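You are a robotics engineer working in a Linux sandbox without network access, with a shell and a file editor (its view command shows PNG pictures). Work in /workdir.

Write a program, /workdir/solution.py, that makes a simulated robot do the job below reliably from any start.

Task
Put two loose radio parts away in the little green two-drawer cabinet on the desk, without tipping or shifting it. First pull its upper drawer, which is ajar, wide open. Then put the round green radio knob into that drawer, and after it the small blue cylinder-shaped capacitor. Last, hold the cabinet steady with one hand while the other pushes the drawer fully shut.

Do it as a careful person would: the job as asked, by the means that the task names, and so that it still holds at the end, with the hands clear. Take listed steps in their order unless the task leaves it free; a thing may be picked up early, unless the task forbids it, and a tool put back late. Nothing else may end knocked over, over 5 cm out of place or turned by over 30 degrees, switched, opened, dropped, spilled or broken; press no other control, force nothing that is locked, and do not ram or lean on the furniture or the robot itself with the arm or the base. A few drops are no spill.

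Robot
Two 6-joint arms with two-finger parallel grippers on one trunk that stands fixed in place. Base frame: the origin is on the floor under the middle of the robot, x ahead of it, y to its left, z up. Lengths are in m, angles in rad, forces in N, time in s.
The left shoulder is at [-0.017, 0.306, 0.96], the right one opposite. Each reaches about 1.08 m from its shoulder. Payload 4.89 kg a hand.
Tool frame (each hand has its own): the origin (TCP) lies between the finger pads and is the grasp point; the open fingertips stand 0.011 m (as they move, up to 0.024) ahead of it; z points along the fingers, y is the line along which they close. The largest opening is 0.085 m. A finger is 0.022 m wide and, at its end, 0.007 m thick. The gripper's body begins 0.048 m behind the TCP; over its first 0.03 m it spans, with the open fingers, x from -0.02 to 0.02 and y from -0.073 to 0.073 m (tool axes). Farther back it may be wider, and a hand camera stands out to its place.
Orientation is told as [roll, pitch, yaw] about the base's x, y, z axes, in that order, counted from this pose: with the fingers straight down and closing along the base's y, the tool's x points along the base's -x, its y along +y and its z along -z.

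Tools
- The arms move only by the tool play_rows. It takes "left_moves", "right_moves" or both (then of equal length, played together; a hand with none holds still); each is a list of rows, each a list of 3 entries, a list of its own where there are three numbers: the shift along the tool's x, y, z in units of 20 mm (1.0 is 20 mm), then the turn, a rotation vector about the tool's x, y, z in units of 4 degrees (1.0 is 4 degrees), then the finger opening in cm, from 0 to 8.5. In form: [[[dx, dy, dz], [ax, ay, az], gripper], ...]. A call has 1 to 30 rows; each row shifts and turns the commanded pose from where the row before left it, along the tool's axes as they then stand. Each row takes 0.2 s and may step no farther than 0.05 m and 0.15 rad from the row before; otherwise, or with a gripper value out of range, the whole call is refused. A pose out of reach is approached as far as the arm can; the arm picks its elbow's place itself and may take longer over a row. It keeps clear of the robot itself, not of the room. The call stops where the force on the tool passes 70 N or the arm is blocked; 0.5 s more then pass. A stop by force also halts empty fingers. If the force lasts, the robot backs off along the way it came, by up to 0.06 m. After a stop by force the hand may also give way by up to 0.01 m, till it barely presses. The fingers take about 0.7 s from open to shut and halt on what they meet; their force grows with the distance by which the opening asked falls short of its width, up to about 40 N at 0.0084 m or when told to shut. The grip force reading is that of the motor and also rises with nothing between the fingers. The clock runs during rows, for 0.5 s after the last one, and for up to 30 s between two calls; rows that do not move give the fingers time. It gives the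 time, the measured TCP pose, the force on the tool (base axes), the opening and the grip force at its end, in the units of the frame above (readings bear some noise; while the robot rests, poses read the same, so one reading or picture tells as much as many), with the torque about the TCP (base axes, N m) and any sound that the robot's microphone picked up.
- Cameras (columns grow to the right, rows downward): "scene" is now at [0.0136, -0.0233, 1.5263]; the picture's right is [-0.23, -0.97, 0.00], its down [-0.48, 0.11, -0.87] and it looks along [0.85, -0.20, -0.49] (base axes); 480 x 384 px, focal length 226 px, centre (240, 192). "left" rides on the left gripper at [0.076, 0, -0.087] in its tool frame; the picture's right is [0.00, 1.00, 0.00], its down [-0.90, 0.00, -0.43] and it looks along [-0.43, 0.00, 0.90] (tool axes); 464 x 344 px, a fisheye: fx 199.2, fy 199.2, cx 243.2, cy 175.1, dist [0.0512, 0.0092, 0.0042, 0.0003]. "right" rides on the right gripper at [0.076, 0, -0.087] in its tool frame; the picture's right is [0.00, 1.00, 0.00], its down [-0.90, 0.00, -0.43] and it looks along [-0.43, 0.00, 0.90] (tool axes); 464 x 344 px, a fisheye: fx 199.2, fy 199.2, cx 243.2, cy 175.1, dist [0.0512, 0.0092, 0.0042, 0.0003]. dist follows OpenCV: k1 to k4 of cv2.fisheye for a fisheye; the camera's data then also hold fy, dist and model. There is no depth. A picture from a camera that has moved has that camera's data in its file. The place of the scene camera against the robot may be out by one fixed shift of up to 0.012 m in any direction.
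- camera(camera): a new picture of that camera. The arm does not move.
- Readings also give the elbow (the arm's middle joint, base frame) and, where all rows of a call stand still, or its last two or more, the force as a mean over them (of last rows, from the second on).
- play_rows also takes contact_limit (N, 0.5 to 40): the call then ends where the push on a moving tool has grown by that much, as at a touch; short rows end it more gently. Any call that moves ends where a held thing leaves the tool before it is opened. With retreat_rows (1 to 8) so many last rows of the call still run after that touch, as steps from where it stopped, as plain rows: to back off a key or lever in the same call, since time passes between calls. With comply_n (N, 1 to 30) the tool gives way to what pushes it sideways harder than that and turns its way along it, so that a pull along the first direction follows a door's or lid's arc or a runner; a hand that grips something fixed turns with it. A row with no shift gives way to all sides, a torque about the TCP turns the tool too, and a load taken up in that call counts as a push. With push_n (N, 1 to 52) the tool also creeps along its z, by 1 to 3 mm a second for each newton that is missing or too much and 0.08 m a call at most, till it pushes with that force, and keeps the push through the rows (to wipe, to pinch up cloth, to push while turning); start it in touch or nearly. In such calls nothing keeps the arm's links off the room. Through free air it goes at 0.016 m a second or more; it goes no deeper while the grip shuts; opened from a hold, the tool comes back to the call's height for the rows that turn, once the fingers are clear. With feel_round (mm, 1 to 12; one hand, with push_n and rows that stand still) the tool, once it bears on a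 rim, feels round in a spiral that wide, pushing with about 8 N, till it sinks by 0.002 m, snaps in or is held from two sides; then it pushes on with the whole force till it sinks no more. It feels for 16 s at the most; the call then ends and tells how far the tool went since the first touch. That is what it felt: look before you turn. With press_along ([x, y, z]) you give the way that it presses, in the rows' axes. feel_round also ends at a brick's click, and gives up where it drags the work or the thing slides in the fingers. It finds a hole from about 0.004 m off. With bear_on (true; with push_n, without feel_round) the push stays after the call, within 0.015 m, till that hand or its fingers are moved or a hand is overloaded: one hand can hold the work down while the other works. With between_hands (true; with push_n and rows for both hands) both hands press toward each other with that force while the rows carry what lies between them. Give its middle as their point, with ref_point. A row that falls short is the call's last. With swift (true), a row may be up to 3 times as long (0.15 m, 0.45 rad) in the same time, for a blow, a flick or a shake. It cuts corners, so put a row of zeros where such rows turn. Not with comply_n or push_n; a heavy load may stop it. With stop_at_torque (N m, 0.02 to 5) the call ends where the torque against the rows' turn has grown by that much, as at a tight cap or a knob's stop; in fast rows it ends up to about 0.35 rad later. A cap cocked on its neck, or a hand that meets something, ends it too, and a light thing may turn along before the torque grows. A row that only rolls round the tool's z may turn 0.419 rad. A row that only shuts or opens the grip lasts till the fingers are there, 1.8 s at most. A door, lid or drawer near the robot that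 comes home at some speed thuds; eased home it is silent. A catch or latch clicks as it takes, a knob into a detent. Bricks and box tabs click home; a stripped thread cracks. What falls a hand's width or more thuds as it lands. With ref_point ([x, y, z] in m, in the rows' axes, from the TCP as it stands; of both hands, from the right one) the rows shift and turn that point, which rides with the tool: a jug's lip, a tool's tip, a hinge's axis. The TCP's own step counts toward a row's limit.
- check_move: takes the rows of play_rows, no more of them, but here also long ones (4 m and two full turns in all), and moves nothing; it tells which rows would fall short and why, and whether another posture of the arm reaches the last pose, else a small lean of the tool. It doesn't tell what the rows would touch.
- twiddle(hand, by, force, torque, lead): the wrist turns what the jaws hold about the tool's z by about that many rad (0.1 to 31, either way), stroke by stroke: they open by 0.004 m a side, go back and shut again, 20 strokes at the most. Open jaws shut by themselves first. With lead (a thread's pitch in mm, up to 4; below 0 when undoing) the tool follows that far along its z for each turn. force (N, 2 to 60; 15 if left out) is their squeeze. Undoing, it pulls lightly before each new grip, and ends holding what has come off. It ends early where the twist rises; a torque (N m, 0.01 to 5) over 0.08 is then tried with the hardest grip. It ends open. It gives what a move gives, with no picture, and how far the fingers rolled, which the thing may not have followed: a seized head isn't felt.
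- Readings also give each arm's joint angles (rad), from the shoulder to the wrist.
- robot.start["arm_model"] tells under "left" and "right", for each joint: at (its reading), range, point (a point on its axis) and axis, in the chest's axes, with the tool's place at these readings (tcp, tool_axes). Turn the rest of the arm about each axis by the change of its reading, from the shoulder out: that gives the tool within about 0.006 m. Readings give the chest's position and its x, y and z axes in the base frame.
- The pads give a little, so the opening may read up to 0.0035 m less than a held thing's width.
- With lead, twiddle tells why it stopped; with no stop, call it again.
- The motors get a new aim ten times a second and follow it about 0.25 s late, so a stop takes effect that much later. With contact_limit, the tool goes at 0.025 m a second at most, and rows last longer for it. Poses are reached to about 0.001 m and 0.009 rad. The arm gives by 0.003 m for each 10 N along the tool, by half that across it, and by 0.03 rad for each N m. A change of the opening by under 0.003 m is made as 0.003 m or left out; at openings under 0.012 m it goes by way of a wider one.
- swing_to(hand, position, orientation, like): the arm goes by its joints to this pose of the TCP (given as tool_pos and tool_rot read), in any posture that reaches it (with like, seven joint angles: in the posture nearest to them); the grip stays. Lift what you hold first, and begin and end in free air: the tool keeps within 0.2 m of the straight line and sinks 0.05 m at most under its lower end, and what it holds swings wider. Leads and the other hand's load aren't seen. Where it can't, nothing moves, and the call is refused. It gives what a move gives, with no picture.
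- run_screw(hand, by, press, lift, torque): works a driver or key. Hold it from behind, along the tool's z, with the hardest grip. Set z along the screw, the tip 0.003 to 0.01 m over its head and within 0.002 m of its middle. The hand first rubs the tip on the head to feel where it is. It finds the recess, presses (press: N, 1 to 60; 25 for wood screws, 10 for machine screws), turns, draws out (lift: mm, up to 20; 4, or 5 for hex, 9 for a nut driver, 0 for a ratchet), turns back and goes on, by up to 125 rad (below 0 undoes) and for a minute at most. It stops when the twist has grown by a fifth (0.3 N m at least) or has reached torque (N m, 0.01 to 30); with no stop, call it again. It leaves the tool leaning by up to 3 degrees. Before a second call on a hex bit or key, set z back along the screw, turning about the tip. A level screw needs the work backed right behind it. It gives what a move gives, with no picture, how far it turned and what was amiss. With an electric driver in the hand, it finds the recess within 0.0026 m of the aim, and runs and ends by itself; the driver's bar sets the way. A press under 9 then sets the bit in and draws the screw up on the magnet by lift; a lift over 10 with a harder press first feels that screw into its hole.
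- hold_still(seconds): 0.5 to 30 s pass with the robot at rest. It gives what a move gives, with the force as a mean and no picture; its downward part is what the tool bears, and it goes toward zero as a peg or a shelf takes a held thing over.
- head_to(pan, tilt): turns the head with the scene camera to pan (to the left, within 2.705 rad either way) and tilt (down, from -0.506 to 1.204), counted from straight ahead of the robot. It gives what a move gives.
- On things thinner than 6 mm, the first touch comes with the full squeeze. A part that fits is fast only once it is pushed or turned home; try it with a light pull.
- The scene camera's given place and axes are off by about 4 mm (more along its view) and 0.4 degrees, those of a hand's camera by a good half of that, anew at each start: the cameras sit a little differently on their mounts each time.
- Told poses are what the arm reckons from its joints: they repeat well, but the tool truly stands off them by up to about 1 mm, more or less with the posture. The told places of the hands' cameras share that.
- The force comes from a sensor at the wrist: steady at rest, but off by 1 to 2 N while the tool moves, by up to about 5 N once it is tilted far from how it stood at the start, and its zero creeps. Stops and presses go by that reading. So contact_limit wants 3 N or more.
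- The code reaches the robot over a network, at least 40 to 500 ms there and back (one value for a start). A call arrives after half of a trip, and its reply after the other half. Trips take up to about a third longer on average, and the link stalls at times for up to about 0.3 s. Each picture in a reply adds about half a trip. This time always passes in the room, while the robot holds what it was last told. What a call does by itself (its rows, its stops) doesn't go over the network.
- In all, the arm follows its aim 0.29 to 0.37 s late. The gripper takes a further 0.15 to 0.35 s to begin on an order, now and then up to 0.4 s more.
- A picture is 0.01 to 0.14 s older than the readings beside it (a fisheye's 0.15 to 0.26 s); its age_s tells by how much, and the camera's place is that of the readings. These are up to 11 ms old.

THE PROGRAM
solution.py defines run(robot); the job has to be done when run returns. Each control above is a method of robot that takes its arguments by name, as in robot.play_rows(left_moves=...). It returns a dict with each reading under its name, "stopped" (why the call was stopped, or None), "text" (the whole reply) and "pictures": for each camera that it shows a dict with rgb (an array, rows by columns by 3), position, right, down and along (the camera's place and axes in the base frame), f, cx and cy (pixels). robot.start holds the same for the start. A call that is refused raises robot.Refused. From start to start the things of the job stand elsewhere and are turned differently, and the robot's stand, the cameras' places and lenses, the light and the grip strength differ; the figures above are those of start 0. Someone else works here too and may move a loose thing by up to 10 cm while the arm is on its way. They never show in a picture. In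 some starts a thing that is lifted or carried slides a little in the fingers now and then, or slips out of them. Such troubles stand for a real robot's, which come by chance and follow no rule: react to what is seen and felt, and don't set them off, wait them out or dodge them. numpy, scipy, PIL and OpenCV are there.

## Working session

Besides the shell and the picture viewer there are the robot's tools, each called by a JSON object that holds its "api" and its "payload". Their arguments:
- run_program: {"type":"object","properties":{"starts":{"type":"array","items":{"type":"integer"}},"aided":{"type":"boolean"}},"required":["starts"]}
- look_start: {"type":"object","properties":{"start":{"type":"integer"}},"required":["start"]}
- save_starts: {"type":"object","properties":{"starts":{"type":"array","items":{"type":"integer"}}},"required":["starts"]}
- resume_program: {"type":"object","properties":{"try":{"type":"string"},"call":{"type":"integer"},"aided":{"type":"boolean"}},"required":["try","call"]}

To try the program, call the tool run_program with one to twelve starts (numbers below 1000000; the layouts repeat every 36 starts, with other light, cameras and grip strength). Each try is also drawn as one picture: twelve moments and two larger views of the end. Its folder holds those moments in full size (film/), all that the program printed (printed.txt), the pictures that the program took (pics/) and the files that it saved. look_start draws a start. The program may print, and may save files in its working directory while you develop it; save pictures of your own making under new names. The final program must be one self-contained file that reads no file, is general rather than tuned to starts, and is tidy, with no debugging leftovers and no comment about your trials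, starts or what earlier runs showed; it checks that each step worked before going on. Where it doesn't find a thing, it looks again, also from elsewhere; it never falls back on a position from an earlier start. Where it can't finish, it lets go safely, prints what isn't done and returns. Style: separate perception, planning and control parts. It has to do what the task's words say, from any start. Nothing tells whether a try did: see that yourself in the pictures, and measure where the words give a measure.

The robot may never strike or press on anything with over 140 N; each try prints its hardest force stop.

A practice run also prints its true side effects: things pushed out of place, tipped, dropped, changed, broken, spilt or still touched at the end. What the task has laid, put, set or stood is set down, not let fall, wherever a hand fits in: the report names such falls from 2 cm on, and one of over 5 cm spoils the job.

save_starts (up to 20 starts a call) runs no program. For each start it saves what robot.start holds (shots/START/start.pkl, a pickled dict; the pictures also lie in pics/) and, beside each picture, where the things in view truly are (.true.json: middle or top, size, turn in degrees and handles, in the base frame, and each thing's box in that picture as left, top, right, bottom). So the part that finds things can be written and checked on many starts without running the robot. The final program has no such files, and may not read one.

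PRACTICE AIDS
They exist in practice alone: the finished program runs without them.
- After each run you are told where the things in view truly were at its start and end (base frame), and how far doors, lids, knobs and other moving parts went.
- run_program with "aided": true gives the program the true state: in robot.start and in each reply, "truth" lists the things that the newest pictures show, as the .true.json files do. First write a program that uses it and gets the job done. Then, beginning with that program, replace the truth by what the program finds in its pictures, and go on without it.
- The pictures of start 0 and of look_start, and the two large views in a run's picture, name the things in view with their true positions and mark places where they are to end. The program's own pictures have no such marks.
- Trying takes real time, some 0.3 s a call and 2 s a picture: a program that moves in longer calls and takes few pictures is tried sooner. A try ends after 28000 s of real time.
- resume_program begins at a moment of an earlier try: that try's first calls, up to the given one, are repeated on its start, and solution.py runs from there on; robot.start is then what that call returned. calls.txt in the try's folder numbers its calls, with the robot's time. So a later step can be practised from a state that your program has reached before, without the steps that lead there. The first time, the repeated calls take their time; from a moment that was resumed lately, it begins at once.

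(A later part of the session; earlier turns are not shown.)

```bash
cd /workdir; sed -n 1,520p solution.py
```

```text
"""Put the radio knob and the capacitor away in the upper drawer of the little green cabinet.

Parts: measures, geometry, perception, planning, control, and the job that ties them together.
Lengths are in m, angles in rad, forces in N.
"""
from collections import namedtuple
from contextlib import contextmanager
from copy import copy
from functools import lru_cache
from itertools import combinations, dropwhile, product

import cv2
import numpy as np
from scipy.optimize import least_squares
from scipy.spatial.transform import Rotation

# ======================================================================================
# Measures
# ======================================================================================

HANDS = ("right", "left")
OTHER = {"right": "left", "left": "right"}
UP = np.array([0.0, 0.0, 1.0])
FULLY_OPEN = 0.085
EYE = np.array([0.076, 0.0, -0.087])       # a hand's camera, in the tool's frame
GAZE = np.array([-0.24, 0.0, 0.97])        # the middle of what it sees past the fingers
KNOWN_MOUNT, LOOSE_MOUNT = (1e-5, 1e-5), (0.0013, 0.003)     # how far such a camera may be shifted and turned
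DESK_HEIGHT = 0.735

# The desk's frame is found in the pictures: x runs from the front edge to the wall, y to the
# left from the cupboard's inner end, z up from the top. Boxes are (low corner, high corner).
WORK_AREA = np.array([[0.022, -0.62], [0.56, 0.34]])     # the part of the top that is within the arms' reach
KEEP_OUT = np.array([
    [[0.562, -1.50, -0.70], [1.000, 1.500, 2.000]],    # wall
    [[0.515, -1.50, 0.170], [1.000, 1.500, 2.000]],    # its fittings
    [[0.335, 0.072, 0.345], [0.600, 0.900, 2.000]],    # shelves
    [[0.275, -0.42, 0.000], [0.335, -0.355, 0.415]],   # monitor, which stands askew, in three pieces
    [[0.250, -0.53, 0.000], [0.320, -0.420, 0.415]],
    [[0.165, -0.90, 0.000], [0.350, -0.530, 0.415]],
    [[0.418, -0.118, 0.00], [0.515, -0.038, 0.045]],   # paperweight
    [[0.442, -0.275, 0.00], [0.510, -0.118, 0.036]],   # spectacle case
    [[0.425, -0.480, 0.00], [0.515, -0.310, 0.070]],   # tin and oddments
    [[0.408, 0.112, 0.000], [0.522, 0.174, 0.152]],    # carton
    [[0.325, 0.250, 0.000], [0.600, 0.900, 0.040]],    # adding machine and trays
    [[0.420, 0.250, 0.000], [0.600, 0.900, 0.080]],
    [[0.000, 0.225, 0.000], [0.290, 0.900, 0.022]],    # piles of paper
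    [[-0.45, -0.50, -0.70], [-0.200, 0.000, 0.095]],   # back of the chair
])
WEIGHT_PLACE, WEIGHT_YAW = (0.465, -0.077, 0.0), 0.35    # the paperweight, which serves as a landmark
WEIGHT_SHAPE = np.array([[[-0.043, -0.027, 0.0], [0.043, 0.027, 0.043]]])

# The cabinet's frame: x is the way its drawers come out, z up from the desk, origin under its middle.
HALF_LENGTH, HALF_WIDTH, CABINET_TOP = 0.080, 0.060, 0.200
FRONT_INNER, FRONT_OUTER, FRONT_HALF, FRONT_FOOT, FRONT_TOP = 0.082, 0.085, 0.0585, 0.103, 0.195
TRAY_HALF, TRAY_FLOOR, TRAY_RIM = 0.050, 0.111, 0.177
TRAVEL, AJAR = 0.116, 0.025

# A kind of part: its outline as stacked cylinders (radius, foot, top), the width at which it is gripped,
# how far over its foot the fingertips take it, how much of its colour a view shows, the upward share of
# its axis in each way that it can rest (the usual one first), and how unlikely it is to lie on something (per m).
Kind = namedtuple("Kind", "name cylinders grip_width tip_height shown_area rests height_cost")
KNOB = Kind("knob", ((0.014, 0.0, 0.005), (0.0095, 0.005, 0.017)), 0.019, 0.0065, 4.5e-4, (1.0, -0.3, -0.92), 8.0)
CAPACITOR = Kind("capacitor", ((0.009, 0.0, 0.028),), 0.018, 0.010, 2.5e-4, (1.0, 0.0), 2.0)
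KINDS = (KNOB, CAPACITOR)


class Trouble(Exception):
    """A step did not work out."""


# ======================================================================================
# Geometry
# ======================================================================================

def unit(v):
    return v / np.linalg.norm(v, axis=-1, keepdims=True)


def dot(a, b):
    return (a * b).sum(-1)


def level(angle):
    """The horizontal unit vector of a heading."""
    return np.stack([np.cos(angle), np.sin(angle), np.zeros_like(angle)], -1)


def grid(low, high, counts):
    """Evenly spread points that fill a box."""
    return np.array(list(product(*map(np.linspace, low, high, counts))))


def box_edges(box):
    corners = np.array(list(product(*box.T)))
    return [(a, b) for a, b in combinations(corners, 2) if np.count_nonzero(a != b) == 1]


def box_distance(points, boxes):
    """Signed distance from each point to the nearest box."""
    x, y, z = np.moveaxis(points, -1, 0).astype(np.float32, order="C")
    nearest = np.full(x.shape, np.inf, np.float32)
    for low, high in np.float32(boxes):
        a, b, c = (np.maximum(lo - v, v - hi) for v, lo, hi in zip((x, y, z), low, high))
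        outside = np.sqrt(np.maximum(a, 0) ** 2 + np.maximum(b, 0) ** 2 + np.maximum(c, 0) ** 2)
        np.minimum(nearest, outside + np.minimum(np.maximum(np.maximum(a, b), c), 0), out=nearest)
    return nearest


def ball_gap(balls, others):
    """The least gap between two sets of balls (centres, radii); the first may be many sets."""
    a, b = np.float32(balls[0]), np.float32(others[0])
    squares = dot(a, a)[..., None] + dot(b, b)[..., None, :] - 2 * a @ np.swapaxes(b, -1, -2)
    return ((np.sqrt(np.abs(squares)) - np.float32(others[1])).min(-1) - balls[1]).min(-1)


def join_balls(sets):
    return np.concatenate([centres for centres, _ in sets], -2), np.concatenate([radii for _, radii in sets])


def cast(origin, rays, boxes):
    """How far each ray goes until it meets a box (inf for none), and a number for the face it meets."""
    steps = (boxes - origin) / np.where(np.abs(rays) < 1e-9, 1e-9, rays)[:, None, None]
    enter, leave = steps.min(2), steps.max(2).min(2)
    reach = np.where((enter.max(2) < leave) & (leave > 0), enter.max(2), np.inf)
    first, each = reach.argmin(1), np.arange(len(rays))
    distance = reach[each, first]
    return distance, np.where(np.isinf(distance), -1, 3 * first + enter[each, first].argmax(1))


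def search(cost, low, high, rng, count=1500, rounds=9):
    """Minimise a cost that rates many trials at once: sample widely, then ever nearer the best."""
    low, high = np.asarray(low, float), np.asarray(high, float)
    trials = rng.uniform(low, high, (count, len(low)))
    costs = cost(trials)
    for spread in np.geomspace(0.1, 0.004, rounds):
        best = np.argsort(costs)[:max(10, int(count * spread / 4))]
        parents, one, another = trials[rng.choice(best, (3, count // 4))]
        size, blind = rng.uniform(0.1, 1.2, (len(parents), 1)), rng.random((len(parents), 1)) < 0.5
        step = np.where(blind, rng.normal(size=parents.shape) * spread * (high - low), one - another)
        children = np.clip(parents + size * step, low, high)
        trials, costs = np.r_[trials[best], children], np.r_[costs[best], cost(children)]
    return trials[costs.argmin()], costs.min()


class Frame:
    """A frame on the desk's top, turned about the vertical."""

    def __init__(self, x, y, yaw):
        self.origin, self.yaw = np.array([x, y, DESK_HEIGHT]), yaw
        self.axes = np.stack([level(yaw), level(yaw + np.pi / 2), UP], -1)

    def to_base(self, points):
        return self.origin + np.asarray(points) @ self.axes.T

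    def to_local(self, points):
        return (points - self.origin) @ self.axes

    def pose(self, point, axes):
        """A tool's pose given in this frame, in the base frame."""
        return Pose(self.to_base(point), self.axes @ axes)


class Cabinet(Frame):
    """The cabinet's place and how far its upper drawer is out."""

    def __init__(self, x, y, yaw, slide):
        super().__init__(x, y, yaw)
        self.slide, self.outward = slide, self.axes[:, 0]
        self.state = np.array([x, y, yaw, slide])
        end = FRONT_INNER + slide
        self.body = np.array([
            [[-HALF_LENGTH, -HALF_WIDTH, 0], [HALF_LENGTH, HALF_WIDTH, CABINET_TOP]],
            [[HALF_LENGTH, -FRONT_HALF, 0.004], [FRONT_OUTER, FRONT_HALF, 0.097]]])
        self.front = np.array([[[end, -FRONT_HALF, FRONT_FOOT], [FRONT_OUTER + slide, FRONT_HALF, FRONT_TOP]]])
        self.walls = np.array([
            [[0.07, TRAY_HALF, TRAY_FLOOR], [end, TRAY_HALF + 0.002, TRAY_RIM]],
            [[0.07, -TRAY_HALF - 0.002, TRAY_FLOOR], [end, -TRAY_HALF, TRAY_RIM]],
            [[end - 0.003, -TRAY_HALF, TRAY_FLOOR], [end, TRAY_HALF, TRAY_RIM]]])
        self.floor = np.array([[[0.07, -TRAY_HALF - 0.002, 0.107], [end, TRAY_HALF + 0.002, TRAY_FLOOR]]])
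        self.handles = np.array([[[FRONT_OUTER + out, -0.007, z - 0.007], [0.104 + out, 0.007, z + 0.007]]
                                 for out, z in ((0, 0.049), (slide, 0.148))])
        self.sheets = np.r_[self.body, self.front, self.walls, self.floor]
        self.boxes = np.r_[self.sheets, self.handles]
        self.middle = self.to_base([slide / 2, 0, CABINET_TOP])
        self.landmarks = self.to_base(grid([-0.03, -HALF_WIDTH, 0], [end, HALF_WIDTH, 0], (3, 2, 1)) + CABINET_TOP * UP)

    def slid(self, slide):
        return Cabinet(*self.state[:3], slide)

    def offset_from(self, other):
        """The most that a corner of the body or the drawer's front differs between two findings."""
        def corners(c):
            return c.to_base(grid([-HALF_LENGTH, -HALF_WIDTH, 0], [FRONT_OUTER + c.slide, HALF_WIDTH, 0], (2, 2, 1)))
        return np.linalg.norm(corners(self) - corners(other), axis=1).max()

    def holds(self, point):
        x, y, z = self.to_local(point)
        return self.slide - 0.06 < x < FRONT_INNER + self.slide and abs(y) < TRAY_HALF and TRAY_FLOOR < z < TRAY_RIM


class Part(namedtuple("Part", "kind centre axis")):
    """A loose part: the middle of its outline and the direction from its foot to its top."""

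    @property
    def radius(self):
        return self.kind.cylinders[0][0]

    @property
    def height(self):
        return self.kind.cylinders[-1][2]

    @property
    def bulk(self):
        """Radius of a ball that stands in for it."""
        return max(self.radius, self.height / 2) + 0.001

    @property
    def lying(self):
        return abs(self.axis[2]) < 0.1

    def depth(self, rise):
        """How far it reaches under its middle when its axis has this upward share."""
        return np.max([rise * (self.height / 2 - end) + radius * np.sqrt(np.clip(1 - rise ** 2, 0, 1))
                       for radius, *ends in self.kind.cylinders for end in ends], 0)

    @property
    def foot(self):
        return self.centre[2] - self.depth(self.axis[2])

    @property
    def top(self):
        return self.centre[2] + self.depth(-self.axis[2])


class Pose(namedtuple("Pose", "point axes")):
    """The tool's point and its axes (as columns); either may hold many."""

    def moved(self, shift):
        return Pose(self.point + shift, self.axes)

    def turn(self, direction):
        """A direction given in the tool's frame, in the base frame."""
        return self.axes @ direction

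    def carry(self, points):
        """Points given in the tool's frame, in the base frame."""
        return self.point[..., None, :] + points @ np.swapaxes(self.axes, -1, -2)


def orient(yaw, roll, pitch):
    """Tool axes from fingers-down: pitch leans it about the closing line, roll tips that line."""
    return Rotation.from_euler("ZXY", np.stack([yaw, roll, pitch], -1)).as_matrix() * [-1, 1, -1]


def fingertip(opening):
    """How far ahead of the tool's point the fingertips are; they swing forward as they close."""
    return np.sqrt(0.0575 ** 2 - (opening / 2 - 0.0057) ** 2) - 0.033


Gripper = namedtuple("Gripper", "centres radii side blade rough_centres rough_radii")


@lru_cache
def gripper(opening):
    """The hand as balls in the tool's frame, finely and roughly. Marked: each ball's finger, and the fingers' ends."""
    half, tip = opening / 2, fingertip(opening)
    crank = 0.68 - 0.8 * opening / FULLY_OPEN
    inner, outer = (half + 0.0075, tip - 0.0445), (half + 0.0255, tip - 0.051)
    elbow = (0.0306 + 0.0317 * np.cos(crank), -0.083 + 0.0317 * np.sin(crank))
    bars = [((half + 0.0007, tip - 0.0007), (half + 0.0063, tip - 0.0007), 2, (-0.0103, 0.0103), 0.001),
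            ((half + 0.0036, tip - 0.0036), (half + 0.0036, tip - 0.034), 6, (-0.0074, 0.0, 0.0074), 0.0037),
            ((half + 0.0080, tip - 0.0120), (half + 0.0090, tip - 0.036), 5, (0.0,), 0.0052),
            (inner, outer, 3, (-0.0075, 0.0075), 0.0065),
            (outer, elbow, 7, (-0.0075, 0.0075), 0.0065),
            (inner, (0.0132, -0.077), 5, (-0.013, 0.013), 0.007),
            (elbow, (0.0306, -0.083), 3, (0.0,), 0.011)]
    balls = [(x, side * y, z, radius, side, bar)
             for side in (-1, 1) for bar, (start, end, count, across, radius) in enumerate(bars)
             for y, z in np.linspace(start, end, count) for x in across]
    housing = [(0, 0, -0.135, 0.053), (0, 0, -0.160, 0.050), (0.060, 0, -0.103, 0.021), (0.082, 0, -0.100, 0.020)]
    face = [(*ring * level(angle)[:2], z, radius)
            for count, ring, z, radius in ((24, 0.05, -0.0855, 0.003), (12, 0.032, -0.103, 0.021))
            for angle in np.linspace(0, 2 * np.pi, count, endpoint=False)]
    balls = np.array(balls + [(*ball, 0, len(bars)) for ball in housing + face])
    rough = np.array(housing + [(0, 0, -0.105, 0.055)] + [(0, side * y, z, 0.02) for side in (-1, 1)
                                                          for y, z in ((half, tip - 0.012), inner, outer, elbow)])
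    return Gripper(balls[:, :3], balls[:, 3], balls[:, 4], balls[:, 5] <= 2, rough[:, :3], rough[:, 3])


class Arm:
    """Kinematics of one arm, with its lengths taken from the robot's model.

    As a rule its elbow is up and its forearm lies on the outer side of the hand. Turned over, the shoulder
    faces backward and the arm reaches over its own head, which brings the forearm to the inner side.
    """

    # For either posture: each joint's lowest and highest angle, and how far it should stay inside of them.
    RANGE = np.array([[-1.3, -1.0, 0.0, 0.3, 0.3, -3.0], [1.7, 1.9, 2.7, 3.7, 2.85, 3.0], [0.15] * 6])
    RANGE_OVER = np.array([[-2.96, -1.658, 0.0, 2.4, 0.3, -3.0], [-1.9, -0.7, 2.7, 4.72, 2.85, 3.0],
                           [0.05, 0.025] + [0.15] * 4])
    # The joints on the way from the one posture to the other.
    TURNING_OVER = np.array([[*joints, np.pi / 2, 0.0] for joints in (
        (-0.5, -0.2, 1.3, 1.3), (-2.7, -0.25, 0.9, 2.0), (-2.7, -0.7, 0.9, 2.0), (-2.7, -1.2, 0.9, 4.0))])

    def __init__(self, model, chest):
        points, axes = np.array(model["point"]), np.array(model["axis"])

        def apart(i, j, axis):
            return np.linalg.norm(np.cross(points[j] - points[i], axis))

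        self.side, self.base = np.sign(axes[0, 2]), points[0] + chest
        self.upper, self.fore, self.neck = apart(1, 3, axes[1]), apart(3, 4, axes[1]), apart(5, 6, axes[6])
        self.offset = abs((points[5] - points[0]) @ axes[1])
        self.tool = abs((model["tcp"] - points[5]) @ axes[6])

    def is_over(self, joints):
        _, lift, bend, nod, _, _ = np.moveaxis(joints, -1, 0)
        return self.upper * np.sin(lift) + self.fore * np.sin(lift + bend) + self.neck * np.cos(lift + bend - nod) < 0

    def room(self, joints):
        """How far the joints, but for the elbow, are from their limits, as a share of what is wanted."""
        usual, over = (np.delete(np.minimum(joints - low, high - joints) / wanted, 2, -1).min(-1)
                       for low, high, wanted in (self.RANGE, self.RANGE_OVER))
        return np.where(self.is_over(joints), over, usual)

    def forward(self, joints):
        """The tool's pose, and the links as balls (centres, radii)."""
        pan, lift, bend, nod, turn, spin = np.moveaxis(joints, -1, 0)[..., None]
        out = level(self.side * pan[..., 0])
        inward = self.side * np.cross(UP, out)

        def leaning(angle):
            return np.sin(angle) * out + np.cos(angle) * UP

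        elbow = self.base + self.upper * leaning(lift)
        wrist = elbow + self.fore * leaning(lift + bend)
        neck = leaning(lift + bend - nod + np.pi / 2)
        knuckle = wrist + self.offset * inward
        head = knuckle + self.neck * neck
        z = np.cos(turn) * inward - np.sin(turn) * leaning(lift + bend - nod)
        x = -np.cos(spin) * neck - self.side * np.sin(spin) * np.cross(z, neck)
        links = [((self.base + elbow) / 2 + 0.138 * inward, elbow + 0.138 * inward, 5, 0.06),
                 (elbow, elbow + 0.07 * inward, 2, 0.06), (elbow, wrist, 14, 0.04),
                 (wrist - 0.005 * inward, wrist, 1, 0.065), (wrist + 0.03 * inward, knuckle, 5, 0.042),
                 (knuckle - 0.015 * neck, knuckle, 1, 0.052), (knuckle + 0.02 * neck, head + 0.01 * neck, 4, 0.042),
                 (head - 0.02 * z, head + 0.09 * z, 5, 0.042)]
        centres = np.stack([a + (b - a) * t for a, b, count, _ in links for t in np.linspace(0, 1, count)], -2)
        radii = np.concatenate([np.full(count, radius) for _, _, count, radius in links])
        return Pose(head + self.tool * z, np.stack([x, np.cross(z, x), z], -1)), (centres, radii)

    def inverse(self, pose, over=False):
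        """The joints for a pose, and the reach that is left over (below 0: out of reach)."""
        x, z = pose.axes[..., 0], pose.axes[..., 2]
        head = pose.point - self.tool * z - self.base
        swing = np.arcsin(np.clip(self.offset / np.hypot(head[..., 0], head[..., 1]), -1, 1))
        heading = np.arctan2(head[..., 1], head[..., 0]) - self.side * (np.pi - swing if over else swing)
        out = level(heading)
        droop = np.arctan2(-dot(z, out), -z[..., 2]) - 2 * np.pi * over
        neck = np.cos(droop)[..., None] * out - np.sin(droop)[..., None] * UP
        ahead, above = dot(head - self.neck * neck, out), (head - self.neck * neck)[..., 2]
        span = np.hypot(ahead, above)
        bend = np.arccos(np.clip((span ** 2 - self.upper ** 2 - self.fore ** 2) / (2 * self.upper * self.fore), -1, 1))
        lift = np.arctan2(ahead, above) - np.arctan2(self.fore * np.sin(bend), self.upper + self.fore * np.cos(bend))
        turn = np.arccos(np.clip(dot(z, self.side * np.cross(UP, out)), -1, 1))
        spin = np.arctan2(-self.side * dot(x, np.cross(z, neck)), -dot(x, neck))
        joints = np.stack([self.side * heading, lift, bend, lift + bend - droop, turn, spin], -1)
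        return joints, self.upper + self.fore - span

    def hoist(self, joints, spot, height):
        """The tool's pose once the shoulder alone has brought a spot of the tool to a height."""
        offset = self.forward(joints)[0].carry(spot[..., None, :])[..., 0, :] - self.base
        ahead, above = dot(offset, level(self.side * joints[..., 0])), offset[..., 2]
        lift = np.sign(ahead) * np.arccos(np.clip((height - self.base[2]) / np.hypot(ahead, above), -1, 1))
        return self.forward(joints + (lift - np.arctan2(ahead, above))[..., None] * np.eye(6)[1])[0]

    def balls(self, joints, opening, rough=False):
        """Links and hand together as (centres, radii)."""
        pose, links = self.forward(joints)
        hand = gripper(opening)
        centres, radii = (hand.rough_centres, hand.rough_radii) if rough else (hand.centres, hand.radii)
        return join_balls([links, (pose.carry(centres), radii)])


# ======================================================================================
# Perception
# ======================================================================================

def ramp(value, start, end):
    """0 up to start, 1 from end on."""
    return np.clip((value - start) / (end - start), 0, 1)


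class View:
    """One picture with its camera, its colour classes, and the robot's own parts that may hide things."""

    def __init__(self, picture, balls):
        self.origin = np.array(picture["position"], float)
        self.axes = np.array([picture["right"], picture["down"], picture["along"]], float)
        self.focal = np.array([picture["f"], picture.get("fy", picture["f"])])
        self.middle = np.array([picture["cx"], picture["cy"]])
        self.lens = np.r_[picture["dist"][::-1], 1.0] if picture.get("model") == "fisheye" else None
        self.rgb = cv2.GaussianBlur(np.float32(picture["rgb"]), (0, 0), 0.7)
        apart = np.linalg.norm(balls[0] - self.origin, axis=1) > balls[1] + 0.025
        self.balls = balls[0][apart], balls[1][apart]

        # Colours are taken against the brightest pixels, which are desk and paper.
        logs = np.log(self.rgb + 8)
        darkest = self.rgb.min(2)
        usable = self.rgb.max(2) < 250
        logs -= np.median(logs[usable & (darkest >= np.percentile(darkest[usable], 88))], axis=0)
        self.light = logs[..., 1]
        green, blue = logs[..., 1] - logs[..., 0], logs[..., 2] - logs[..., 1]
        self.pale = ramp(self.light, -0.95, -0.65) * ramp(np.hypot(green, blue), 0.2, 0.12)
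        self.green = ramp(green, 0.25, 0.4) * ramp(blue, 0.15, 0.05)
        self.teal = ramp(green, 0.1, 0.2) * ramp(blue, 0.22, 0.12) * ramp(self.light, -0.25, -0.45)
        self.cabinet = np.maximum(self.teal, 0.6 * ramp(self.light, -1.5, -1.9))
        around = cv2.medianBlur(np.uint8(np.clip(128 + 200 * blue, 0, 255)), 61)
        bluer = blue - (np.float32(around) - 127.5) / 200
        self.tints = {KNOB: ramp(bluer, -0.03, -0.11) * ramp(blue, 0.0, -0.08) * ramp(green, 0.05, 0.16),
                      CAPACITOR: ramp(bluer, 0.04, 0.16) * ramp(blue, 0.03, 0.13) * ramp(green, -0.08, 0.0)}

    def remounted(self, mount):
        """The same picture with the camera shifted and turned (three numbers each, in its own axes)."""
        view = copy(self)
        view.origin = self.origin + mount[:3] @ self.axes
        view.axes = Rotation.from_rotvec(mount[3:]).as_matrix() @ self.axes
        return view

    def project(self, points):
        seen = (points - self.origin) @ self.axes.T
        if self.lens is None:
            return self.middle + self.focal * seen[..., :2] / np.maximum(seen[..., 2:], 1e-3)
        off = np.hypot(seen[..., 0], seen[..., 1]) + 1e-12
        angle = np.arctan2(off, seen[..., 2])
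        return self.middle + self.focal * seen[..., :2] * (angle * np.polyval(self.lens, angle ** 2) / off)[..., None]

    def rays(self, pixels):
        flat = (pixels - self.middle) / self.focal
        off = np.linalg.norm(flat, axis=-1, keepdims=True) + 1e-12
        angle = np.arctan(off)
        if self.lens is not None:
            for _ in range(10):
                angle = off / np.polyval(self.lens, angle ** 2)
        return np.concatenate([np.sin(angle) * flat / off, np.cos(angle)], -1) @ self.axes

    def inside(self, pixels, border=2):
        within = ((pixels >= border) & (pixels < np.array(self.rgb.shape[1::-1]) - 1 - border)).all(-1)
        if self.lens is None:
            return within
        return within & (np.linalg.norm((pixels - self.middle) / self.focal, axis=-1) < 1.12)

    def read(self, image, pixels):
        """The image's values at a table of pixels."""
        return cv2.remap(image, np.float32(pixels), None, cv2.INTER_LINEAR, borderMode=cv2.BORDER_CONSTANT)

    def hidden(self, points, margin=0.003):
        """Which points lie behind the robot's own parts."""
        distance = np.linalg.norm(points - self.origin, axis=-1, keepdims=True)
        centres, radii = self.balls[0] - self.origin, self.balls[1]
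        along = (points - self.origin) / distance @ centres.T
        crossing = dot(centres, centres) - along ** 2 < (radii + margin) ** 2
        return (crossing & (along > 0) & (along < distance + radii)).any(-1)

    def free(self, image):
        """The image with zeros wherever the robot or the lens's rim is."""
        rows, columns = image.shape
        pixels = np.stack(np.meshgrid(np.arange(1.5, columns, 4), np.arange(1.5, rows, 4)), -1)
        usable = self.inside(pixels, 0) & ~self.hidden(self.origin + 2 * self.rays(pixels), 0.002)
        return image * cv2.resize(np.float32(usable), (columns, rows))

    def edge_offsets(self, pixels, normals, reach):
        """For each pixel, how far along its normal the nearest clear colour step lies, and its strength."""
        steps = np.arange(-reach - 1, reach + 1.1, 0.5)
        line, along = pixels[:, None] + steps[:, None] * normals[:, None], normals[:, None, ::-1] * [1, -1]
        profile = np.mean([self.read(self.rgb, line + k * along) for k in (-1.5, 0, 1.5)], axis=0)
        slope = np.linalg.norm(profile[:, 2:] - profile[:, :-2], axis=2)
        before, here, after, steps = slope[:, :-2], slope[:, 1:-1], slope[:, 2:], steps[2:-2]
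        worth = np.sqrt(here) * np.exp(-(steps / reach) ** 2) * ((here >= before) & (here > after))
        each, peak = np.arange(len(pixels)), worth.argmax(1)
        before, here, after = before[each, peak], here[each, peak], after[each, peak]
        nudge = 0.25 * (before - after) / np.minimum(before - 2 * here + after, -1e-6)
        return steps[peak] + np.clip(nudge, -0.25, 0.25), here * (worth[each, peak] > 0)


def find_desk(views, rng):
    """The desk's frame from its pale top and the green cupboard under it, or None."""
    patches = [("pale", 1.0, grid([0.01, -0.8, 0], [0.45, 0.7, 0], (4, 8, 1))),
               ("pale", 1.0, grid([0.003, -0.9, 0], [0.025, 0.7, 0], (3, 16, 1))),
               ("pale", -1.0, grid([-0.03, -0.9, -0.03], [-0.005, 0.7, -0.03], (3, 16, 1))),
               ("green", 0.7, grid([0.04, 0.05, -0.6], [0.04, 0.75, -0.15], (1, 6, 4))),
               ("green", 0.5, grid([0.04, 0.004, -0.6], [0.04, 0.04, -0.15], (1, 4, 5))),
               ("green", -0.5, grid([0.04, -0.04, -0.6], [0.04, -0.004, -0.15], (1, 4, 5)))]
    images = [{name: view.free(getattr(view, name)) for name in ("pale", "green")} for view in views]

    def cost(trials):
        yaw, ahead, aside = trials.T[..., None]
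        total = 0
        for name, weight, patch in patches:
            points = (level(yaw) * (ahead + patch[:, 0])[..., None] + (DESK_HEIGHT + patch[:, 2:]) * UP
                      + level(yaw + np.pi / 2) * (aside + patch[:, 1])[..., None])
            total -= weight * np.mean([v.read(i[name], v.project(points)).mean(1) for v, i in zip(views, images)], 0)
        return total

    (yaw, ahead, aside), best = search(cost, [-1.6, 0.25, -1.2], [1.6, 1.1, 0.8], rng, 4000, 12)
    origin = ahead * level(yaw) + aside * level(yaw + np.pi / 2)
    return Frame(*origin[:2], yaw) if best < -1.0 else None


def align_desk(views, desk, cabinet, rng):
    """Settle the desk's frame with near views of its front edge and of the dark paperweight on its pale top."""
    local = np.r_[grid([-0.012, -0.5, 0], [0.012, 0.2, 0], (12, 40, 1)),
                  grid([0.39, -0.08, 0], [0.55, 0.01, 0], (40, 24, 1))]
    weight, patches = Frame(*desk.to_base(WEIGHT_PLACE)[:2], desk.yaw + WEIGHT_YAW), []
    for view in views:
        rays = unit(desk.to_base(local) - view.origin)
        dark, covered = (np.isfinite(cast(frame.to_local(view.origin), rays @ frame.axes, boxes)[0])
                         for frame, boxes in ((weight, WEIGHT_SHAPE), (cabinet, cabinet.boxes + [[-0.015], [0.015]])))
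        pale = np.where(dark | (local[:, 0] < 0), -1, 1) * ~covered
        patches.append((view, view.free(2 * ramp(view.light, -1.1, -0.5) - 1), pale))
```

```bash
cd /workdir; sed -n 520,1050p solution.py
```

```text
    def cost(trials):
        points = np.array([Frame(*trial).to_base(local) for trial in trials])
        match = sum(view.read(image, view.project(points)) @ pale for view, image, pale in patches)
        return 30 * (((trials - state) / span) ** 2).sum(1) - match

    state, span = np.r_[desk.origin[:2], desk.yaw], np.array([0.03, 0.03, 0.02])
    return Frame(*search(cost, state - span, state + span, rng, 400, 9)[0])


def spot_cabinet(views, desk):
    """A rough middle of the cabinet: where a body of its size is teal in all views. None if nowhere."""
    places = desk.to_base(grid([*WORK_AREA[0], 0], [*WORK_AREA[1], 0], (36, 65, 1)))
    points = places[:, None] + grid([-0.045, -0.045, 0.02], [0.045, 0.045, 0.19], (3, 3, 4))
    teal, seen = 0, 0
    for view in views:
        pixels = view.project(points)
        teal += view.read(view.free(view.teal), pixels).mean(1)
        seen += view.read(view.free(np.ones_like(view.teal)), pixels).mean(1)
    share = teal / (seen + 0.5)
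    return places[share > 0.9 * share.max()].mean(0) if share.max() > 0.4 else None


def outline_cabinet(view, near, slide, rng):
    """Guesses at the cabinet's pose from above: both ways round of the outline that best covers its colour."""
    size, step = 220, 0.003
    cells = grid([0, 0, 0], [size - 1, size - 1, 0], (size, size, 1)) - [size / 2, size / 2, 0]
    plane = near * [1, 1, 0] + cells * step
    pixels = view.project(plane + (DESK_HEIGHT + CABINET_TOP) * UP).reshape(size, size, 2).transpose(1, 0, 2)
    vote = view.read(view.free(2 * view.cabinet - 1), pixels)
    shape = Cabinet(0.0, 0.0, 0.0, slide)
    corners = np.concatenate([grid(*box, (2, 2, 2)) for box in (shape.body[0], shape.front[0])]) - [slide / 2, 0, 0]

    def cost(trials):
        totals = []
        for trial in trials:
            rays = Frame(*trial).to_base(corners) - view.origin
            flat = view.origin + rays * (DESK_HEIGHT + CABINET_TOP - view.origin[2]) / rays[:, 2:] - near
            mask = np.zeros((size, size), np.uint8)
            cv2.fillConvexPoly(mask, cv2.convexHull(np.int32((flat[:, :2] / step + size / 2) * 8)), 1, shift=3)
            totals.append(-cv2.mean(vote, mask)[0] * cv2.countNonZero(mask))
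        return np.array(totals)

    (x, y, yaw), _ = search(cost, [*near[:2] - 0.15, -np.pi], [*near[:2] + 0.15, np.pi], rng, 2500)
    return [Cabinet(*([x, y] - slide / 2 * level(way)[:2]), way, slide) for way in (yaw, yaw + np.pi)]


class Edges:
    """The points on the cabinet's edges that a view should show, with their normals in the picture."""

    def __init__(self, view, cabinet):
        moving = np.r_[cabinet.front, cabinet.walls[:2]]
        table = np.array([np.r_[a + (b - a) * t, unit(b - a), slides]
                          for slides, boxes in enumerate((cabinet.body, moving))
                          for box in boxes for a, b in box_edges(box)
                          for t in np.linspace(0, 1, int(np.linalg.norm(b - a) / 0.005) + 2)[1:-1]])
        local, eye = table[:, :3], cabinet.to_local(view.origin)
        points = cabinet.to_base(local)
        pixels = view.project(points)
        normals = unit(view.project(cabinet.to_base(local + 0.001 * table[:, 3:6])) - pixels)[:, ::-1] * [1, -1]
        behind, ahead = (cast(eye, view.rays(pixels + side * normals) @ cabinet.axes, cabinet.sheets)[1]
                         for side in (-1.2, 1.2))
        use = ((cast(eye, unit(local - eye), cabinet.boxes)[0] > np.linalg.norm(local - eye, axis=1) - 0.001)
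               & (behind != ahead) & view.inside(pixels, 4) & ~view.hidden(points, 0.004))
        self.slides, self.pixels = table[use, 6], pixels[use]
        self.local = local[use] - np.outer(self.slides * cabinet.slide, [1, 0, 0])
        self.normals = np.where(behind[:, None] < 0, -normals, normals)[use]
        self.outline = ((behind < 0) | (ahead < 0))[use]

    def points(self, state):
        """Where they are for a cabinet's state (x, y, yaw, slide), or for many."""
        x, y, yaw, slide = np.moveaxis(state, -1, 0)[..., None]
        out, across = self.local[:, 0] + self.slides * slide, self.local[:, 1]
        flat = x + out * np.cos(yaw) - across * np.sin(yaw), y + out * np.sin(yaw) + across * np.cos(yaw)
        return np.stack([*flat, np.broadcast_to(DESK_HEIGHT + self.local[:, 2], out.shape)], -1)


def settle_cabinet(view, guess, rng, span=(0.016, 0.016, 0.12, 0.016)):
    """Move a guess to where the outline has the cabinet's colour inside, and the inner edges show."""
    edges = Edges(view, guess)
    if len(edges.local) < 40:
        return guess
    relief = np.sqrt(cv2.GaussianBlur(view.rgb[..., 1], (0, 0), 1.0))

    def cost(trials):
        pixels = view.project(edges.points(trials))

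        def step(image, reach):
            return view.read(image, pixels - reach * edges.normals) - view.read(image, pixels + reach * edges.normals)

        colour = (step(view.cabinet, 1.5) + step(view.cabinet, 4)) * edges.outline
        match = (colour + np.tanh(np.abs(step(relief, 1.2)))).mean(1)
        return 0.01 * (((trials - guess.state) / span) ** 2).sum(1) - match

    state, _ = search(cost, guess.state - span, guess.state + span, rng, 400, 7)
    return Cabinet(*state[:3], np.clip(state[3], 0, TRAVEL))


def overhang(view, cabinet):
    """The share of a strip just ahead of the drawer, or just behind the body, that has the cabinet's colour."""
    strip = grid([0, -0.045, FRONT_TOP], [0.009, 0.045, FRONT_TOP], (4, 12, 1))
    eye, shares = cabinet.to_local(view.origin), []
    for start in (FRONT_OUTER + cabinet.slide + 0.003, -HALF_LENGTH - 0.017):
        local = strip + [start, 0, 0]
        points = cabinet.to_base(local)
        pixels = view.project(points)
        beside = np.isinf(cast(eye, unit(local - eye), cabinet.boxes + [[-0.001], [0.001]])[0])
        use = beside & view.inside(pixels) & ~view.hidden(points)
        shares.append(view.read(view.teal, pixels[None])[0] @ use / (use.sum() + 2))
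    return max(shares)


def fit_cabinet(views, guess, mount_spread=KNOWN_MOUNT):
    """Draw the cabinet's edges onto those in the pictures.

    Given some spread (shift, turn), the mount of the camera that took them all is fitted as well.
    Gives the cabinet, the mount, and the share of edges that agree in the worst picture.
    """
    start, spread = np.r_[guess.state, np.zeros(6)], np.r_[0.01, 0.01, 0.1, 0.01, np.repeat(mount_spread, 3)]
    state = start
    for reach in (4, 3, 2) if len(views) == 1 else (6, 5, 4, 3, 2):
        matches = []
        for view in views:
            edges = Edges(view.remounted(state[4:]), Cabinet(*state[:4]))
            if len(edges.local) < 40:
                return guess, start[4:], 0.0
            offsets, strength = view.edge_offsets(edges.pixels, edges.normals, reach)
            matches.append((view, edges, edges.pixels + offsets[:, None] * edges.normals, strength))

        def gaps(trial):
            return [dot(view.remounted(trial[4:]).project(edges.points(trial[:4])) - found, edges.normals)
                    for view, edges, found, _ in matches]

        weight = np.concatenate([ramp(strength, 1.5, 12) * np.where(edges.outline, 1.0, 0.7)
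                                 for _, edges, _, strength in matches])
        state = least_squares(lambda trial: np.r_[weight * np.concatenate(gaps(trial)), (trial - start) / spread],
                              state, loss="soft_l1", f_scale=reach / 6, x_scale=spread, xtol=1e-4, ftol=1e-4).x
    cabinet = Cabinet(*state[:3], np.clip(state[3], -0.002, TRAVEL + 0.002))
    agreement = min(np.average((np.abs(gap) < 1.2) & (strength > 2.5), weights=np.where(edges.outline, 1.0, 0.4))
                    - 0.5 * ramp(overhang(view.remounted(state[4:]), cabinet), 0.2, 0.55)
                    for gap, (view, edges, _, strength) in zip(gaps(state), matches))
    return cabinet, state[4:], agreement


def locate_cabinet(view, guess, mount_spread, rng):
    """The cabinet in one view, near a guess or else anywhere around it, and the share of its edges that agree."""
    def guesses():
        yield guess
        yield settle_cabinet(view, guess, rng)
        for slide in (guess.slide, *np.linspace(0, TRAVEL, 5)):
            yield from (settle_cabinet(view, rough, rng) for rough in outline_cabinet(view, guess.middle, slide, rng))

    fits = []
    for start in guesses():
        cabinet, _, agreement = fit_cabinet([view], start, mount_spread)
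        fits.append((cabinet, agreement))
        best = max(fits, key=lambda fit: fit[1])
        if len(fits) % 2 == 0 and best[1] > 0.78 - 0.01 * len(fits):
            break
    return best


def part_cover(kind, origin, rays, centres, axes):
    """Which rays meet the coloured faces of a part, for each of many centres and axes."""
    height = kind.cylinders[-1][2]
    eye = origin - centres
    eye_along, ray_along = dot(eye, axes)[:, None], axes @ rays.T
    ray_along = np.where(np.abs(ray_along) < 1e-6, 1e-6, ray_along)
    a, b = np.maximum(1 - ray_along ** 2, 1e-6), eye @ rays.T - eye_along * ray_along
    cover = False
    for radius, foot, top in kind.cylinders:
        square = b ** 2 - a * (dot(eye, eye)[:, None] - eye_along ** 2 - radius ** 2)
        root = np.sqrt(np.maximum(square, 0))
        ends = [(end - height / 2 - eye_along) / ray_along for end in (foot, top)]
        enter, leave = np.maximum((-b - root) / a, np.minimum(*ends)), np.minimum((root - b) / a, np.maximum(*ends))
        hit = (square > 0) & (enter < leave)
        if kind is CAPACITOR:  # its top is bare metal inside a thin rim
            off = a * enter ** 2 + 2 * b * enter + dot(eye, eye)[:, None] - eye_along ** 2
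            hit &= (off > (0.85 * radius) ** 2) | (ray_along > 0)
        cover |= hit
    return cover


def resting_place(origin, ray, kind, desk, cabinet):
    """Where a part seen along a ray would be: on the cabinet, in its drawer or on the desk. None if nowhere."""
    def at(support):
        return origin + ray * (DESK_HEIGHT + support + kind.cylinders[-1][2] / 2 - origin[2]) / ray[2]

    def in_sight(place):
        blocked = min(cast(frame.to_local(origin), ray[None] @ frame.axes, boxes)[0][0]
                      for frame, boxes in ((cabinet, cabinet.sheets), (desk, KEEP_OUT)))
        return 0 < (place - origin) @ ray < blocked

    on_top, in_drawer, on_desk = at(CABINET_TOP), at(TRAY_FLOOR), at(0.0)
    flat = desk.to_local(on_desk)[:2]
    options = ((on_top, (np.abs(cabinet.to_local(on_top)[:2]) < [HALF_LENGTH - 0.005, HALF_WIDTH - 0.005]).all()),
               (in_drawer, cabinet.holds(in_drawer)),
               (on_desk, ((flat > WORK_AREA[0]) & (flat < WORK_AREA[1])).all()))
    return next((place for place, borne in options if borne and in_sight(place)), None)


def spot_parts(view, kind, desk, cabinet):
    """Blobs of the part's colour and size, as (likeness, place)."""
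    tint = view.free(view.tints[kind])
    mask = np.uint8(cv2.GaussianBlur(tint, (0, 0), 0.8) > 0.35)
    mask = cv2.morphologyEx(mask, cv2.MORPH_CLOSE, np.ones((3, 3), np.uint8))
    _, labels, stats, middles = cv2.connectedComponentsWithStats(mask)
    spots = []
    for label in np.flatnonzero(stats[1:, cv2.CC_STAT_AREA] >= 5) + 1:
        ray = view.rays(middles[label])
        place = resting_place(view.origin, ray, kind, desk, cabinet) if ray[2] < -0.3 else None
        if place is None:
            continue
        blob, distance = labels == label, np.linalg.norm(place - view.origin)
        scale = distance / view.focal[0]
        area = tint[blob].sum() * scale ** 2 / kind.shown_area
        width, length = (np.sort(cv2.minAreaRect(cv2.findNonZero(np.uint8(blob)))[1]) + 1) * scale
        surroundings = cv2.circle(np.zeros(tint.shape, np.uint8), np.int32(middles[label]), int(0.04 / scale), 1, -1)
        alone = tint[blob].sum() / tint[surroundings > 0].sum()
        likeness = (ramp(area, 0.0, 1.0) * ramp(area, 4.0, 2.5) * ramp(length, 0.055, 0.04) * ramp(width, 0.004, 0.012)
                    * ramp(alone, 0.35, 0.65))
        if likeness > 0.1:
            spots.append((likeness * ramp(distance, 1.0, 0.3), place))
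    return spots


def fit_part(views, kind, near, favour, rng):
    """The pose that best covers the part's colour in near views, and its overlap (0 to 1) in the last of them.

    Its usual way of resting is favoured by this much overlap.
    """
    patches = []
    for view in views:
        span = 0.032 * view.focal[0] / np.linalg.norm(near - view.origin)
        pixels = view.project(near) + grid([-span, -span], [span, span], (40, 40))
        rays = view.rays(pixels)
        use = view.inside(pixels) & ~view.hidden(view.origin + rays * np.linalg.norm(near - view.origin), 0.0)
        patches.append((view.origin, np.float32(rays[use]), view.read(view.tints[kind], pixels[None])[0][use]))
    model = Part(kind, near, UP)
    support = near[2] - model.height / 2

    def parts(trials, rise):
        axes = level(trials[:, 3]) * np.sqrt(1 - rise ** 2) + rise * UP
        return np.c_[trials[:, :2], support + trials[:, 2] + model.depth(rise)], axes

    def overlap(trials, rise):
        shares = []
        for origin, rays, tint in patches:
            cover = part_cover(kind, np.float32(origin), rays, *map(np.float32, parts(trials, rise)))
            both = cover @ tint
            shares.append(both / (cover.sum(1) + tint.sum() - both + 1))
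        return np.array(shares)

    fits = []
    for rise in kind.rests:
        trial, cost = search(lambda trials: kind.height_cost * trials[:, 2] - overlap(trials, rise).mean(0),
                             [*near[:2] - 0.015, 0.0, -np.pi], [*near[:2] + 0.015, 0.025, np.pi], rng, 400, 7)
        centres, axes = parts(trial[None], rise)
        merit = favour * (rise == kind.rests[0]) - cost
        fits.append((merit, Part(kind, centres[0], axes[0]), overlap(trial[None], rise)[-1, 0]))
    return max(fits, key=lambda fit: fit[0])[1:]


class World:
    """What is known of the room: the desk's frame, the cabinet, the parts, and which places have been seen."""

    def __init__(self, desk, cabinet):
        self.desk, self.cabinet = desk, cabinet
        self.parts, self.trust, self.handled, self.stored = {}, {}, set(), set()
        self.sightings = {kind: [] for kind in KINDS}
        self.lookalikes = {kind: np.zeros((0, 3)) for kind in KINDS}
        places = grid([*WORK_AREA[0] + 0.02, 0.01], [*WORK_AREA[1] - 0.02, 0.01], (27, 47, 1))
        self.places = desk.to_base(places[box_distance(places + 0.02 * UP, KEEP_OUT) > 0.02])
        self.bare = np.zeros(len(self.places), bool)
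        self.unseen = {kind: np.ones(len(self.places), bool) for kind in KINDS}

    def move_cabinet(self, cabinet):
        """Take a new finding of the cabinet; what lies in its drawer goes along."""
        for kind in self.stored:
            part, old = self.parts[kind], self.cabinet
            centre = cabinet.to_base(old.to_local(part.centre) + [cabinet.slide - old.slide, 0, 0])
            self.parts[kind] = Part(kind, centre, cabinet.axes @ (part.axis @ old.axes))
        self.cabinet = cabinet

    @contextmanager
    def supposing(self, slide):
        """For planning ahead: take the drawer to be this far out."""
        real = self.cabinet
        self.move_cabinet(real.slid(slide))
        try:
            yield
        finally:
            self.move_cabinet(real)

    def shown(self, view, points):
        """Which points a view shows from near by and at a slant, with nothing known in the way."""
        rays, distance = unit(points - view.origin), np.linalg.norm(points - view.origin, axis=1)
        things = (self.cabinet, self.cabinet.sheets + [[-0.004], [0.004]]), (self.desk, KEEP_OUT)
        depth = np.minimum(*(cast(frame.to_local(view.origin), rays @ frame.axes, boxes)[0] for frame, boxes in things))
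        return ((distance < 0.5) & (depth > distance) & (view.origin[2] - points[:, 2] < 0.985 * distance)
                & view.inside(view.project(points), 12) & ~view.hidden(points, 0.008))

    def note(self, view, kinds):
        """Take in where a view shows these loose parts, and where it shows none."""
        shown = self.shown(view, self.places)
        if shown.any():
            patch = grid([-0.025, -0.025, -0.01], [0.025, 0.025, -0.01], (9, 9, 1))
            pixels = view.project(self.places[shown, None] + patch)
            even = np.ptp(view.read(view.light, pixels), axis=1) < 0.25
            self.bare[shown] = even & (view.read(view.pale, pixels).min(1) > 0.5)
        for kind in kinds:
            self.unseen[kind] &= ~shown
            if kind in self.parts and self.shown(view, self.parts[kind].centre[None])[0]:
                self.trust[kind] *= 0.3
            for likeness, place in spot_parts(view, kind, self.desk, self.cabinet):
                possible = kind in self.handled or place[2] < DESK_HEIGHT + TRAY_FLOOR
                ruled_out = (np.linalg.norm(self.lookalikes[kind] - place, axis=1) < 0.02).any()
                if possible and not ruled_out and likeness > self.trust.get(kind, 0):
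                    self.put(Part(kind, place, UP), likeness)

    def refit(self, kind, view, place, rng):
        """Fit a part to a near view that shows it at a place, and to the latest others that do. Gives the overlap."""
        earlier = [sighting for sighting in self.sightings[kind][-2:] if np.linalg.norm(sighting[1] - place) < 0.015]
        self.sightings[kind] = [*earlier, (view, place)]
        favour = 0.02 if kind in self.handled else 0.15
        part, overlap = fit_part([view for view, _ in self.sightings[kind]], kind, place, favour, rng)
        if earlier and overlap < 0.65:  # it has been moved a little in between
            self.sightings[kind] = []
            return self.refit(kind, view, place, rng)
        self.put(part)
        return overlap

    def handle(self, kind):
        """A part is about to be touched; after that it may lie anyhow and anywhere."""
        self.handled.add(kind)
        self.sightings[kind] = []

    def put(self, part, trust=1.0):
        self.parts[part.kind], self.trust[part.kind] = part, trust

    def forget(self, kind):
        self.parts.pop(kind, None)
        self.trust.pop(kind, None)

    def lose(self, kind):
        """Forget where a part is; every place has to be looked at anew."""
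        self.forget(kind)
        self.unseen[kind][:] = True

    def unseen_places(self, kind):
        beside = box_distance(self.cabinet.to_local(self.places), self.cabinet.body) > 0.012
        return self.places[self.unseen[kind] & beside]

    def free_places(self, kind):
        """Bare places with room for a hand all round, even with the drawer open."""
        room = np.minimum(box_distance(self.desk.to_local(self.places), KEEP_OUT) + 0.03,
                          box_distance(self.cabinet.to_local(self.places + 0.1 * UP), self.cabinet.slid(TRAVEL).boxes))
        for other in self.parts.values():
            if other.kind is not kind:
                room = np.minimum(room, np.linalg.norm(self.places - other.centre, axis=1) + 0.02)
        return self.places[self.bare & (room > 0.09) & (self.desk.to_local(self.places)[:, 0] > 0.07)]


# ======================================================================================
# Planning
# ======================================================================================

TRAVEL_HEIGHT = CABINET_TOP + 0.035        # hands go from place to place above the cabinet's top
LEAST_MARGIN = 0.4                         # share of the wanted clearances that a plan must keep
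RELEASE = 0.010                            # how far the fingers open to let go
NO_BOXES = np.zeros((0, 2, 3))
ANY_YAW = (-np.pi, np.pi)

# A pose to be checked. The whole hand keeps off the solid boxes; its fingers' ends may meet the touched ones.
Check = namedtuple("Check", "pose solid touched", defaults=(NO_BOXES,))
Plan = namedtuple("Plan", "hand motion choice cost margin")


def columns(choice):
    return np.moveaxis(choice, -1, 0)


def lean(pose):
    return np.arccos(np.clip(-pose.axes[..., 2, 2], -1, 1))


def lowest(pose, opening):
    """Height of the hand's lowest point."""
    hand = gripper(opening)
    return (pose.carry(hand.centres)[..., 2] - hand.radii).min(-1)


def way_out(pose, share):
    """A direction between straight up (share 0) and back along the fingers (share 1)."""
    return unit((1 - share[..., None]) * UP - share[..., None] * pose.axes[..., 2])


def raised(pose, opening, direction=UP):
    """The pose drawn back until the whole hand is at travelling height."""
    rise = np.maximum(DESK_HEIGHT + TRAVEL_HEIGHT - lowest(pose, opening), 0)
    return pose.moved(direction * (rise / direction[..., 2])[..., None])


def between(a, b, share):
    return a.moved((b.point - a.point) * share)


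def blindness(pose, points, boxes=NO_BOXES, frame=None):
    """How badly the hand's camera sees the points (0 is well): they may be too far off its gaze, or behind boxes."""
    eye = pose.carry(EYE[None])
    off = np.arccos(np.clip(dot(unit(points - eye), pose.turn(GAZE)[..., None, :]), -1, 1))
    blind = ramp(off, 0.55, 1.1).mean(-1)
    if len(boxes):
        sight = points + (eye - points) * np.linspace(0.1, 0.9, 14)[:, None]
        blind = blind + ramp(box_distance(frame.to_local(sight), boxes).min(-1), 0.02, -0.02) * 3
    return blind


def self_hiding(pose, point, opening):
    """How much (0 to 1) the hand's own fingers hide a part at this point from its camera."""
    hand = gripper(opening)
    ray = unit(((point - pose.point)[..., None, :] @ pose.axes)[..., 0, :] - EYE)
    centres, radii = hand.centres[hand.side != 0] - EYE, hand.radii[hand.side != 0]
    return ramp((np.sqrt(np.abs(dot(centres, centres) - (ray @ centres.T) ** 2)) - radii).min(-1), 0.014, -0.004)


def touch_front(axes, balls, across, height, way, border=0.0):
    """Put these balls (centres about the tool's point, radii) at a place on the drawer's front, in the cabinet's frame.

    They meet the plane x = 0, a border within the front's edges, when going this way (1 or -1) along x.
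    """
    centres, radii = balls
    tips = np.take_along_axis(centres, (centres[..., 2] - radii).argmin(-1)[..., None, None], -2)[..., 0, :]
    point = np.stack([np.zeros_like(across), across, height], -1) - tips * [0, 1, 1]
    over = np.hypot(np.maximum(centres[..., 2] + point[..., 2:] - FRONT_TOP + border, 0),
                    np.maximum(np.abs(centres[..., 1] + point[..., 1:2]) - FRONT_HALF + border, 0))
    ahead = np.where(over < radii, way * centres[..., 0] + np.sqrt(np.abs(radii ** 2 - over ** 2)), -1)
    return point - way * ahead.max(-1)[..., None] * [1, 0, 0]


class Motion:
    """A family of hand paths, one for each choice of a few numbers within bounds.

    path gives the key poses; the first and the last are at travelling height. checks gives the poses
    to be tested for clearance, dislike how much a choice is to be avoided otherwise.
    """

    opening, part, held, over, least_margin = FULLY_OPEN, None, None, False, LEAST_MARGIN

    def touching(self):
        """Which of the hand's balls may meet what is touched."""
        return gripper(self.opening).blade


class Carry(Motion):
    """A hand on its way from place to place, with what it holds."""

    def __init__(self, opening, held):
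        self.opening, self.held = opening, held


class Look(Motion):
    """Point the hand's camera at a place.

    Given a spin of the wrist, it looks from straight above. Else it looks at a slant, past the cabinet,
    so that the side of a standing part shows, and from another side than an earlier view.
    """

    bounds = (ANY_YAW, (-0.9, 0.9), (-1.1, 1.1), (0.22, 0.55))

    def __init__(self, target, spin=None, earlier=None):
        self.target, self.spin = target, spin
        self.shunned = unit(target - earlier.origin) if earlier else UP

    def path(self, choice, world):
        yaw, roll, pitch, distance = columns(choice)
        axes = orient(yaw, roll, pitch)
        return [Pose(self.target - distance[..., None] * (axes @ GAZE) - axes @ EYE, axes)]

    def checks(self, path, world):
        return [Check(path[0], world.cabinet.boxes)]

    def dislike(self, choice, path, joints, world):
        slant = np.arccos(np.clip(-path[0].turn(GAZE)[..., 2], -1, 1))
        cost = 3 * np.abs(choice[..., 3] - 0.28)
        cost += 100 * np.maximum(DESK_HEIGHT + TRAVEL_HEIGHT - lowest(path[0], self.opening), 0)
        if self.spin is not None:
            return cost + slant ** 2 + (joints[..., 5] - self.spin) ** 2
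        return (cost + 6 * (slant - 0.45) ** 2 + 0.5 * lean(path[0]) ** 2 + 0.02 * joints[..., 5] ** 2
                + ramp(path[0].turn(GAZE) @ self.shunned, 0.8, 1.0)
                + blindness(path[0], self.target[None], world.cabinet.sheets, world.cabinet))


class Touch(Motion):
    """A motion made with the shut fingers, or with one finger of the open hand, which reaches a little farther."""

    OPENINGS = (0.0, 0.06)

    def __init__(self, opening):
        self.opening = opening

    def touching(self):
        hand = gripper(self.opening)
        return hand.blade & ((hand.side > 0) | (self.opening == 0))

    def tip(self, axes):
        """The lowest spot of those fingers, in the tool's frame, when the tool has these axes."""
        hand, tips, down = gripper(self.opening), self.touching(), -axes[..., 2, :]
        lowest_ball = (down @ hand.centres[tips].T + hand.radii[tips]).argmax(-1)
        return hand.centres[tips][lowest_ball] + hand.radii[tips][lowest_ball, None] * down

    def resting_on(self, place, axes):
        """The pose with that spot at a place."""
        return Pose(place - (axes @ self.tip(axes)[..., None])[..., 0], axes)


class Hold(Touch):
    """Set the fingertips on the cabinet's top, as nearly as can be at a given x."""

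    bounds = (ANY_YAW, (-1.5, 1.5), (-1.55, 1.55), (-0.075, 0.075), (-0.055, 0.055), (0, 0.8))

    def __init__(self, opening, aim):
        super().__init__(opening)
        self.aim = aim

    def path(self, choice, world):
        yaw, roll, pitch, x, y, share = columns(choice)
        place = np.stack([x, y, np.full_like(x, CABINET_TOP)], -1)
        touch = world.cabinet.pose(*self.resting_on(place, orient(yaw, roll, pitch)))
        over = touch.moved(0.006 * UP)
        return [raised(over, self.opening, way_out(over, share)), over, touch]
```

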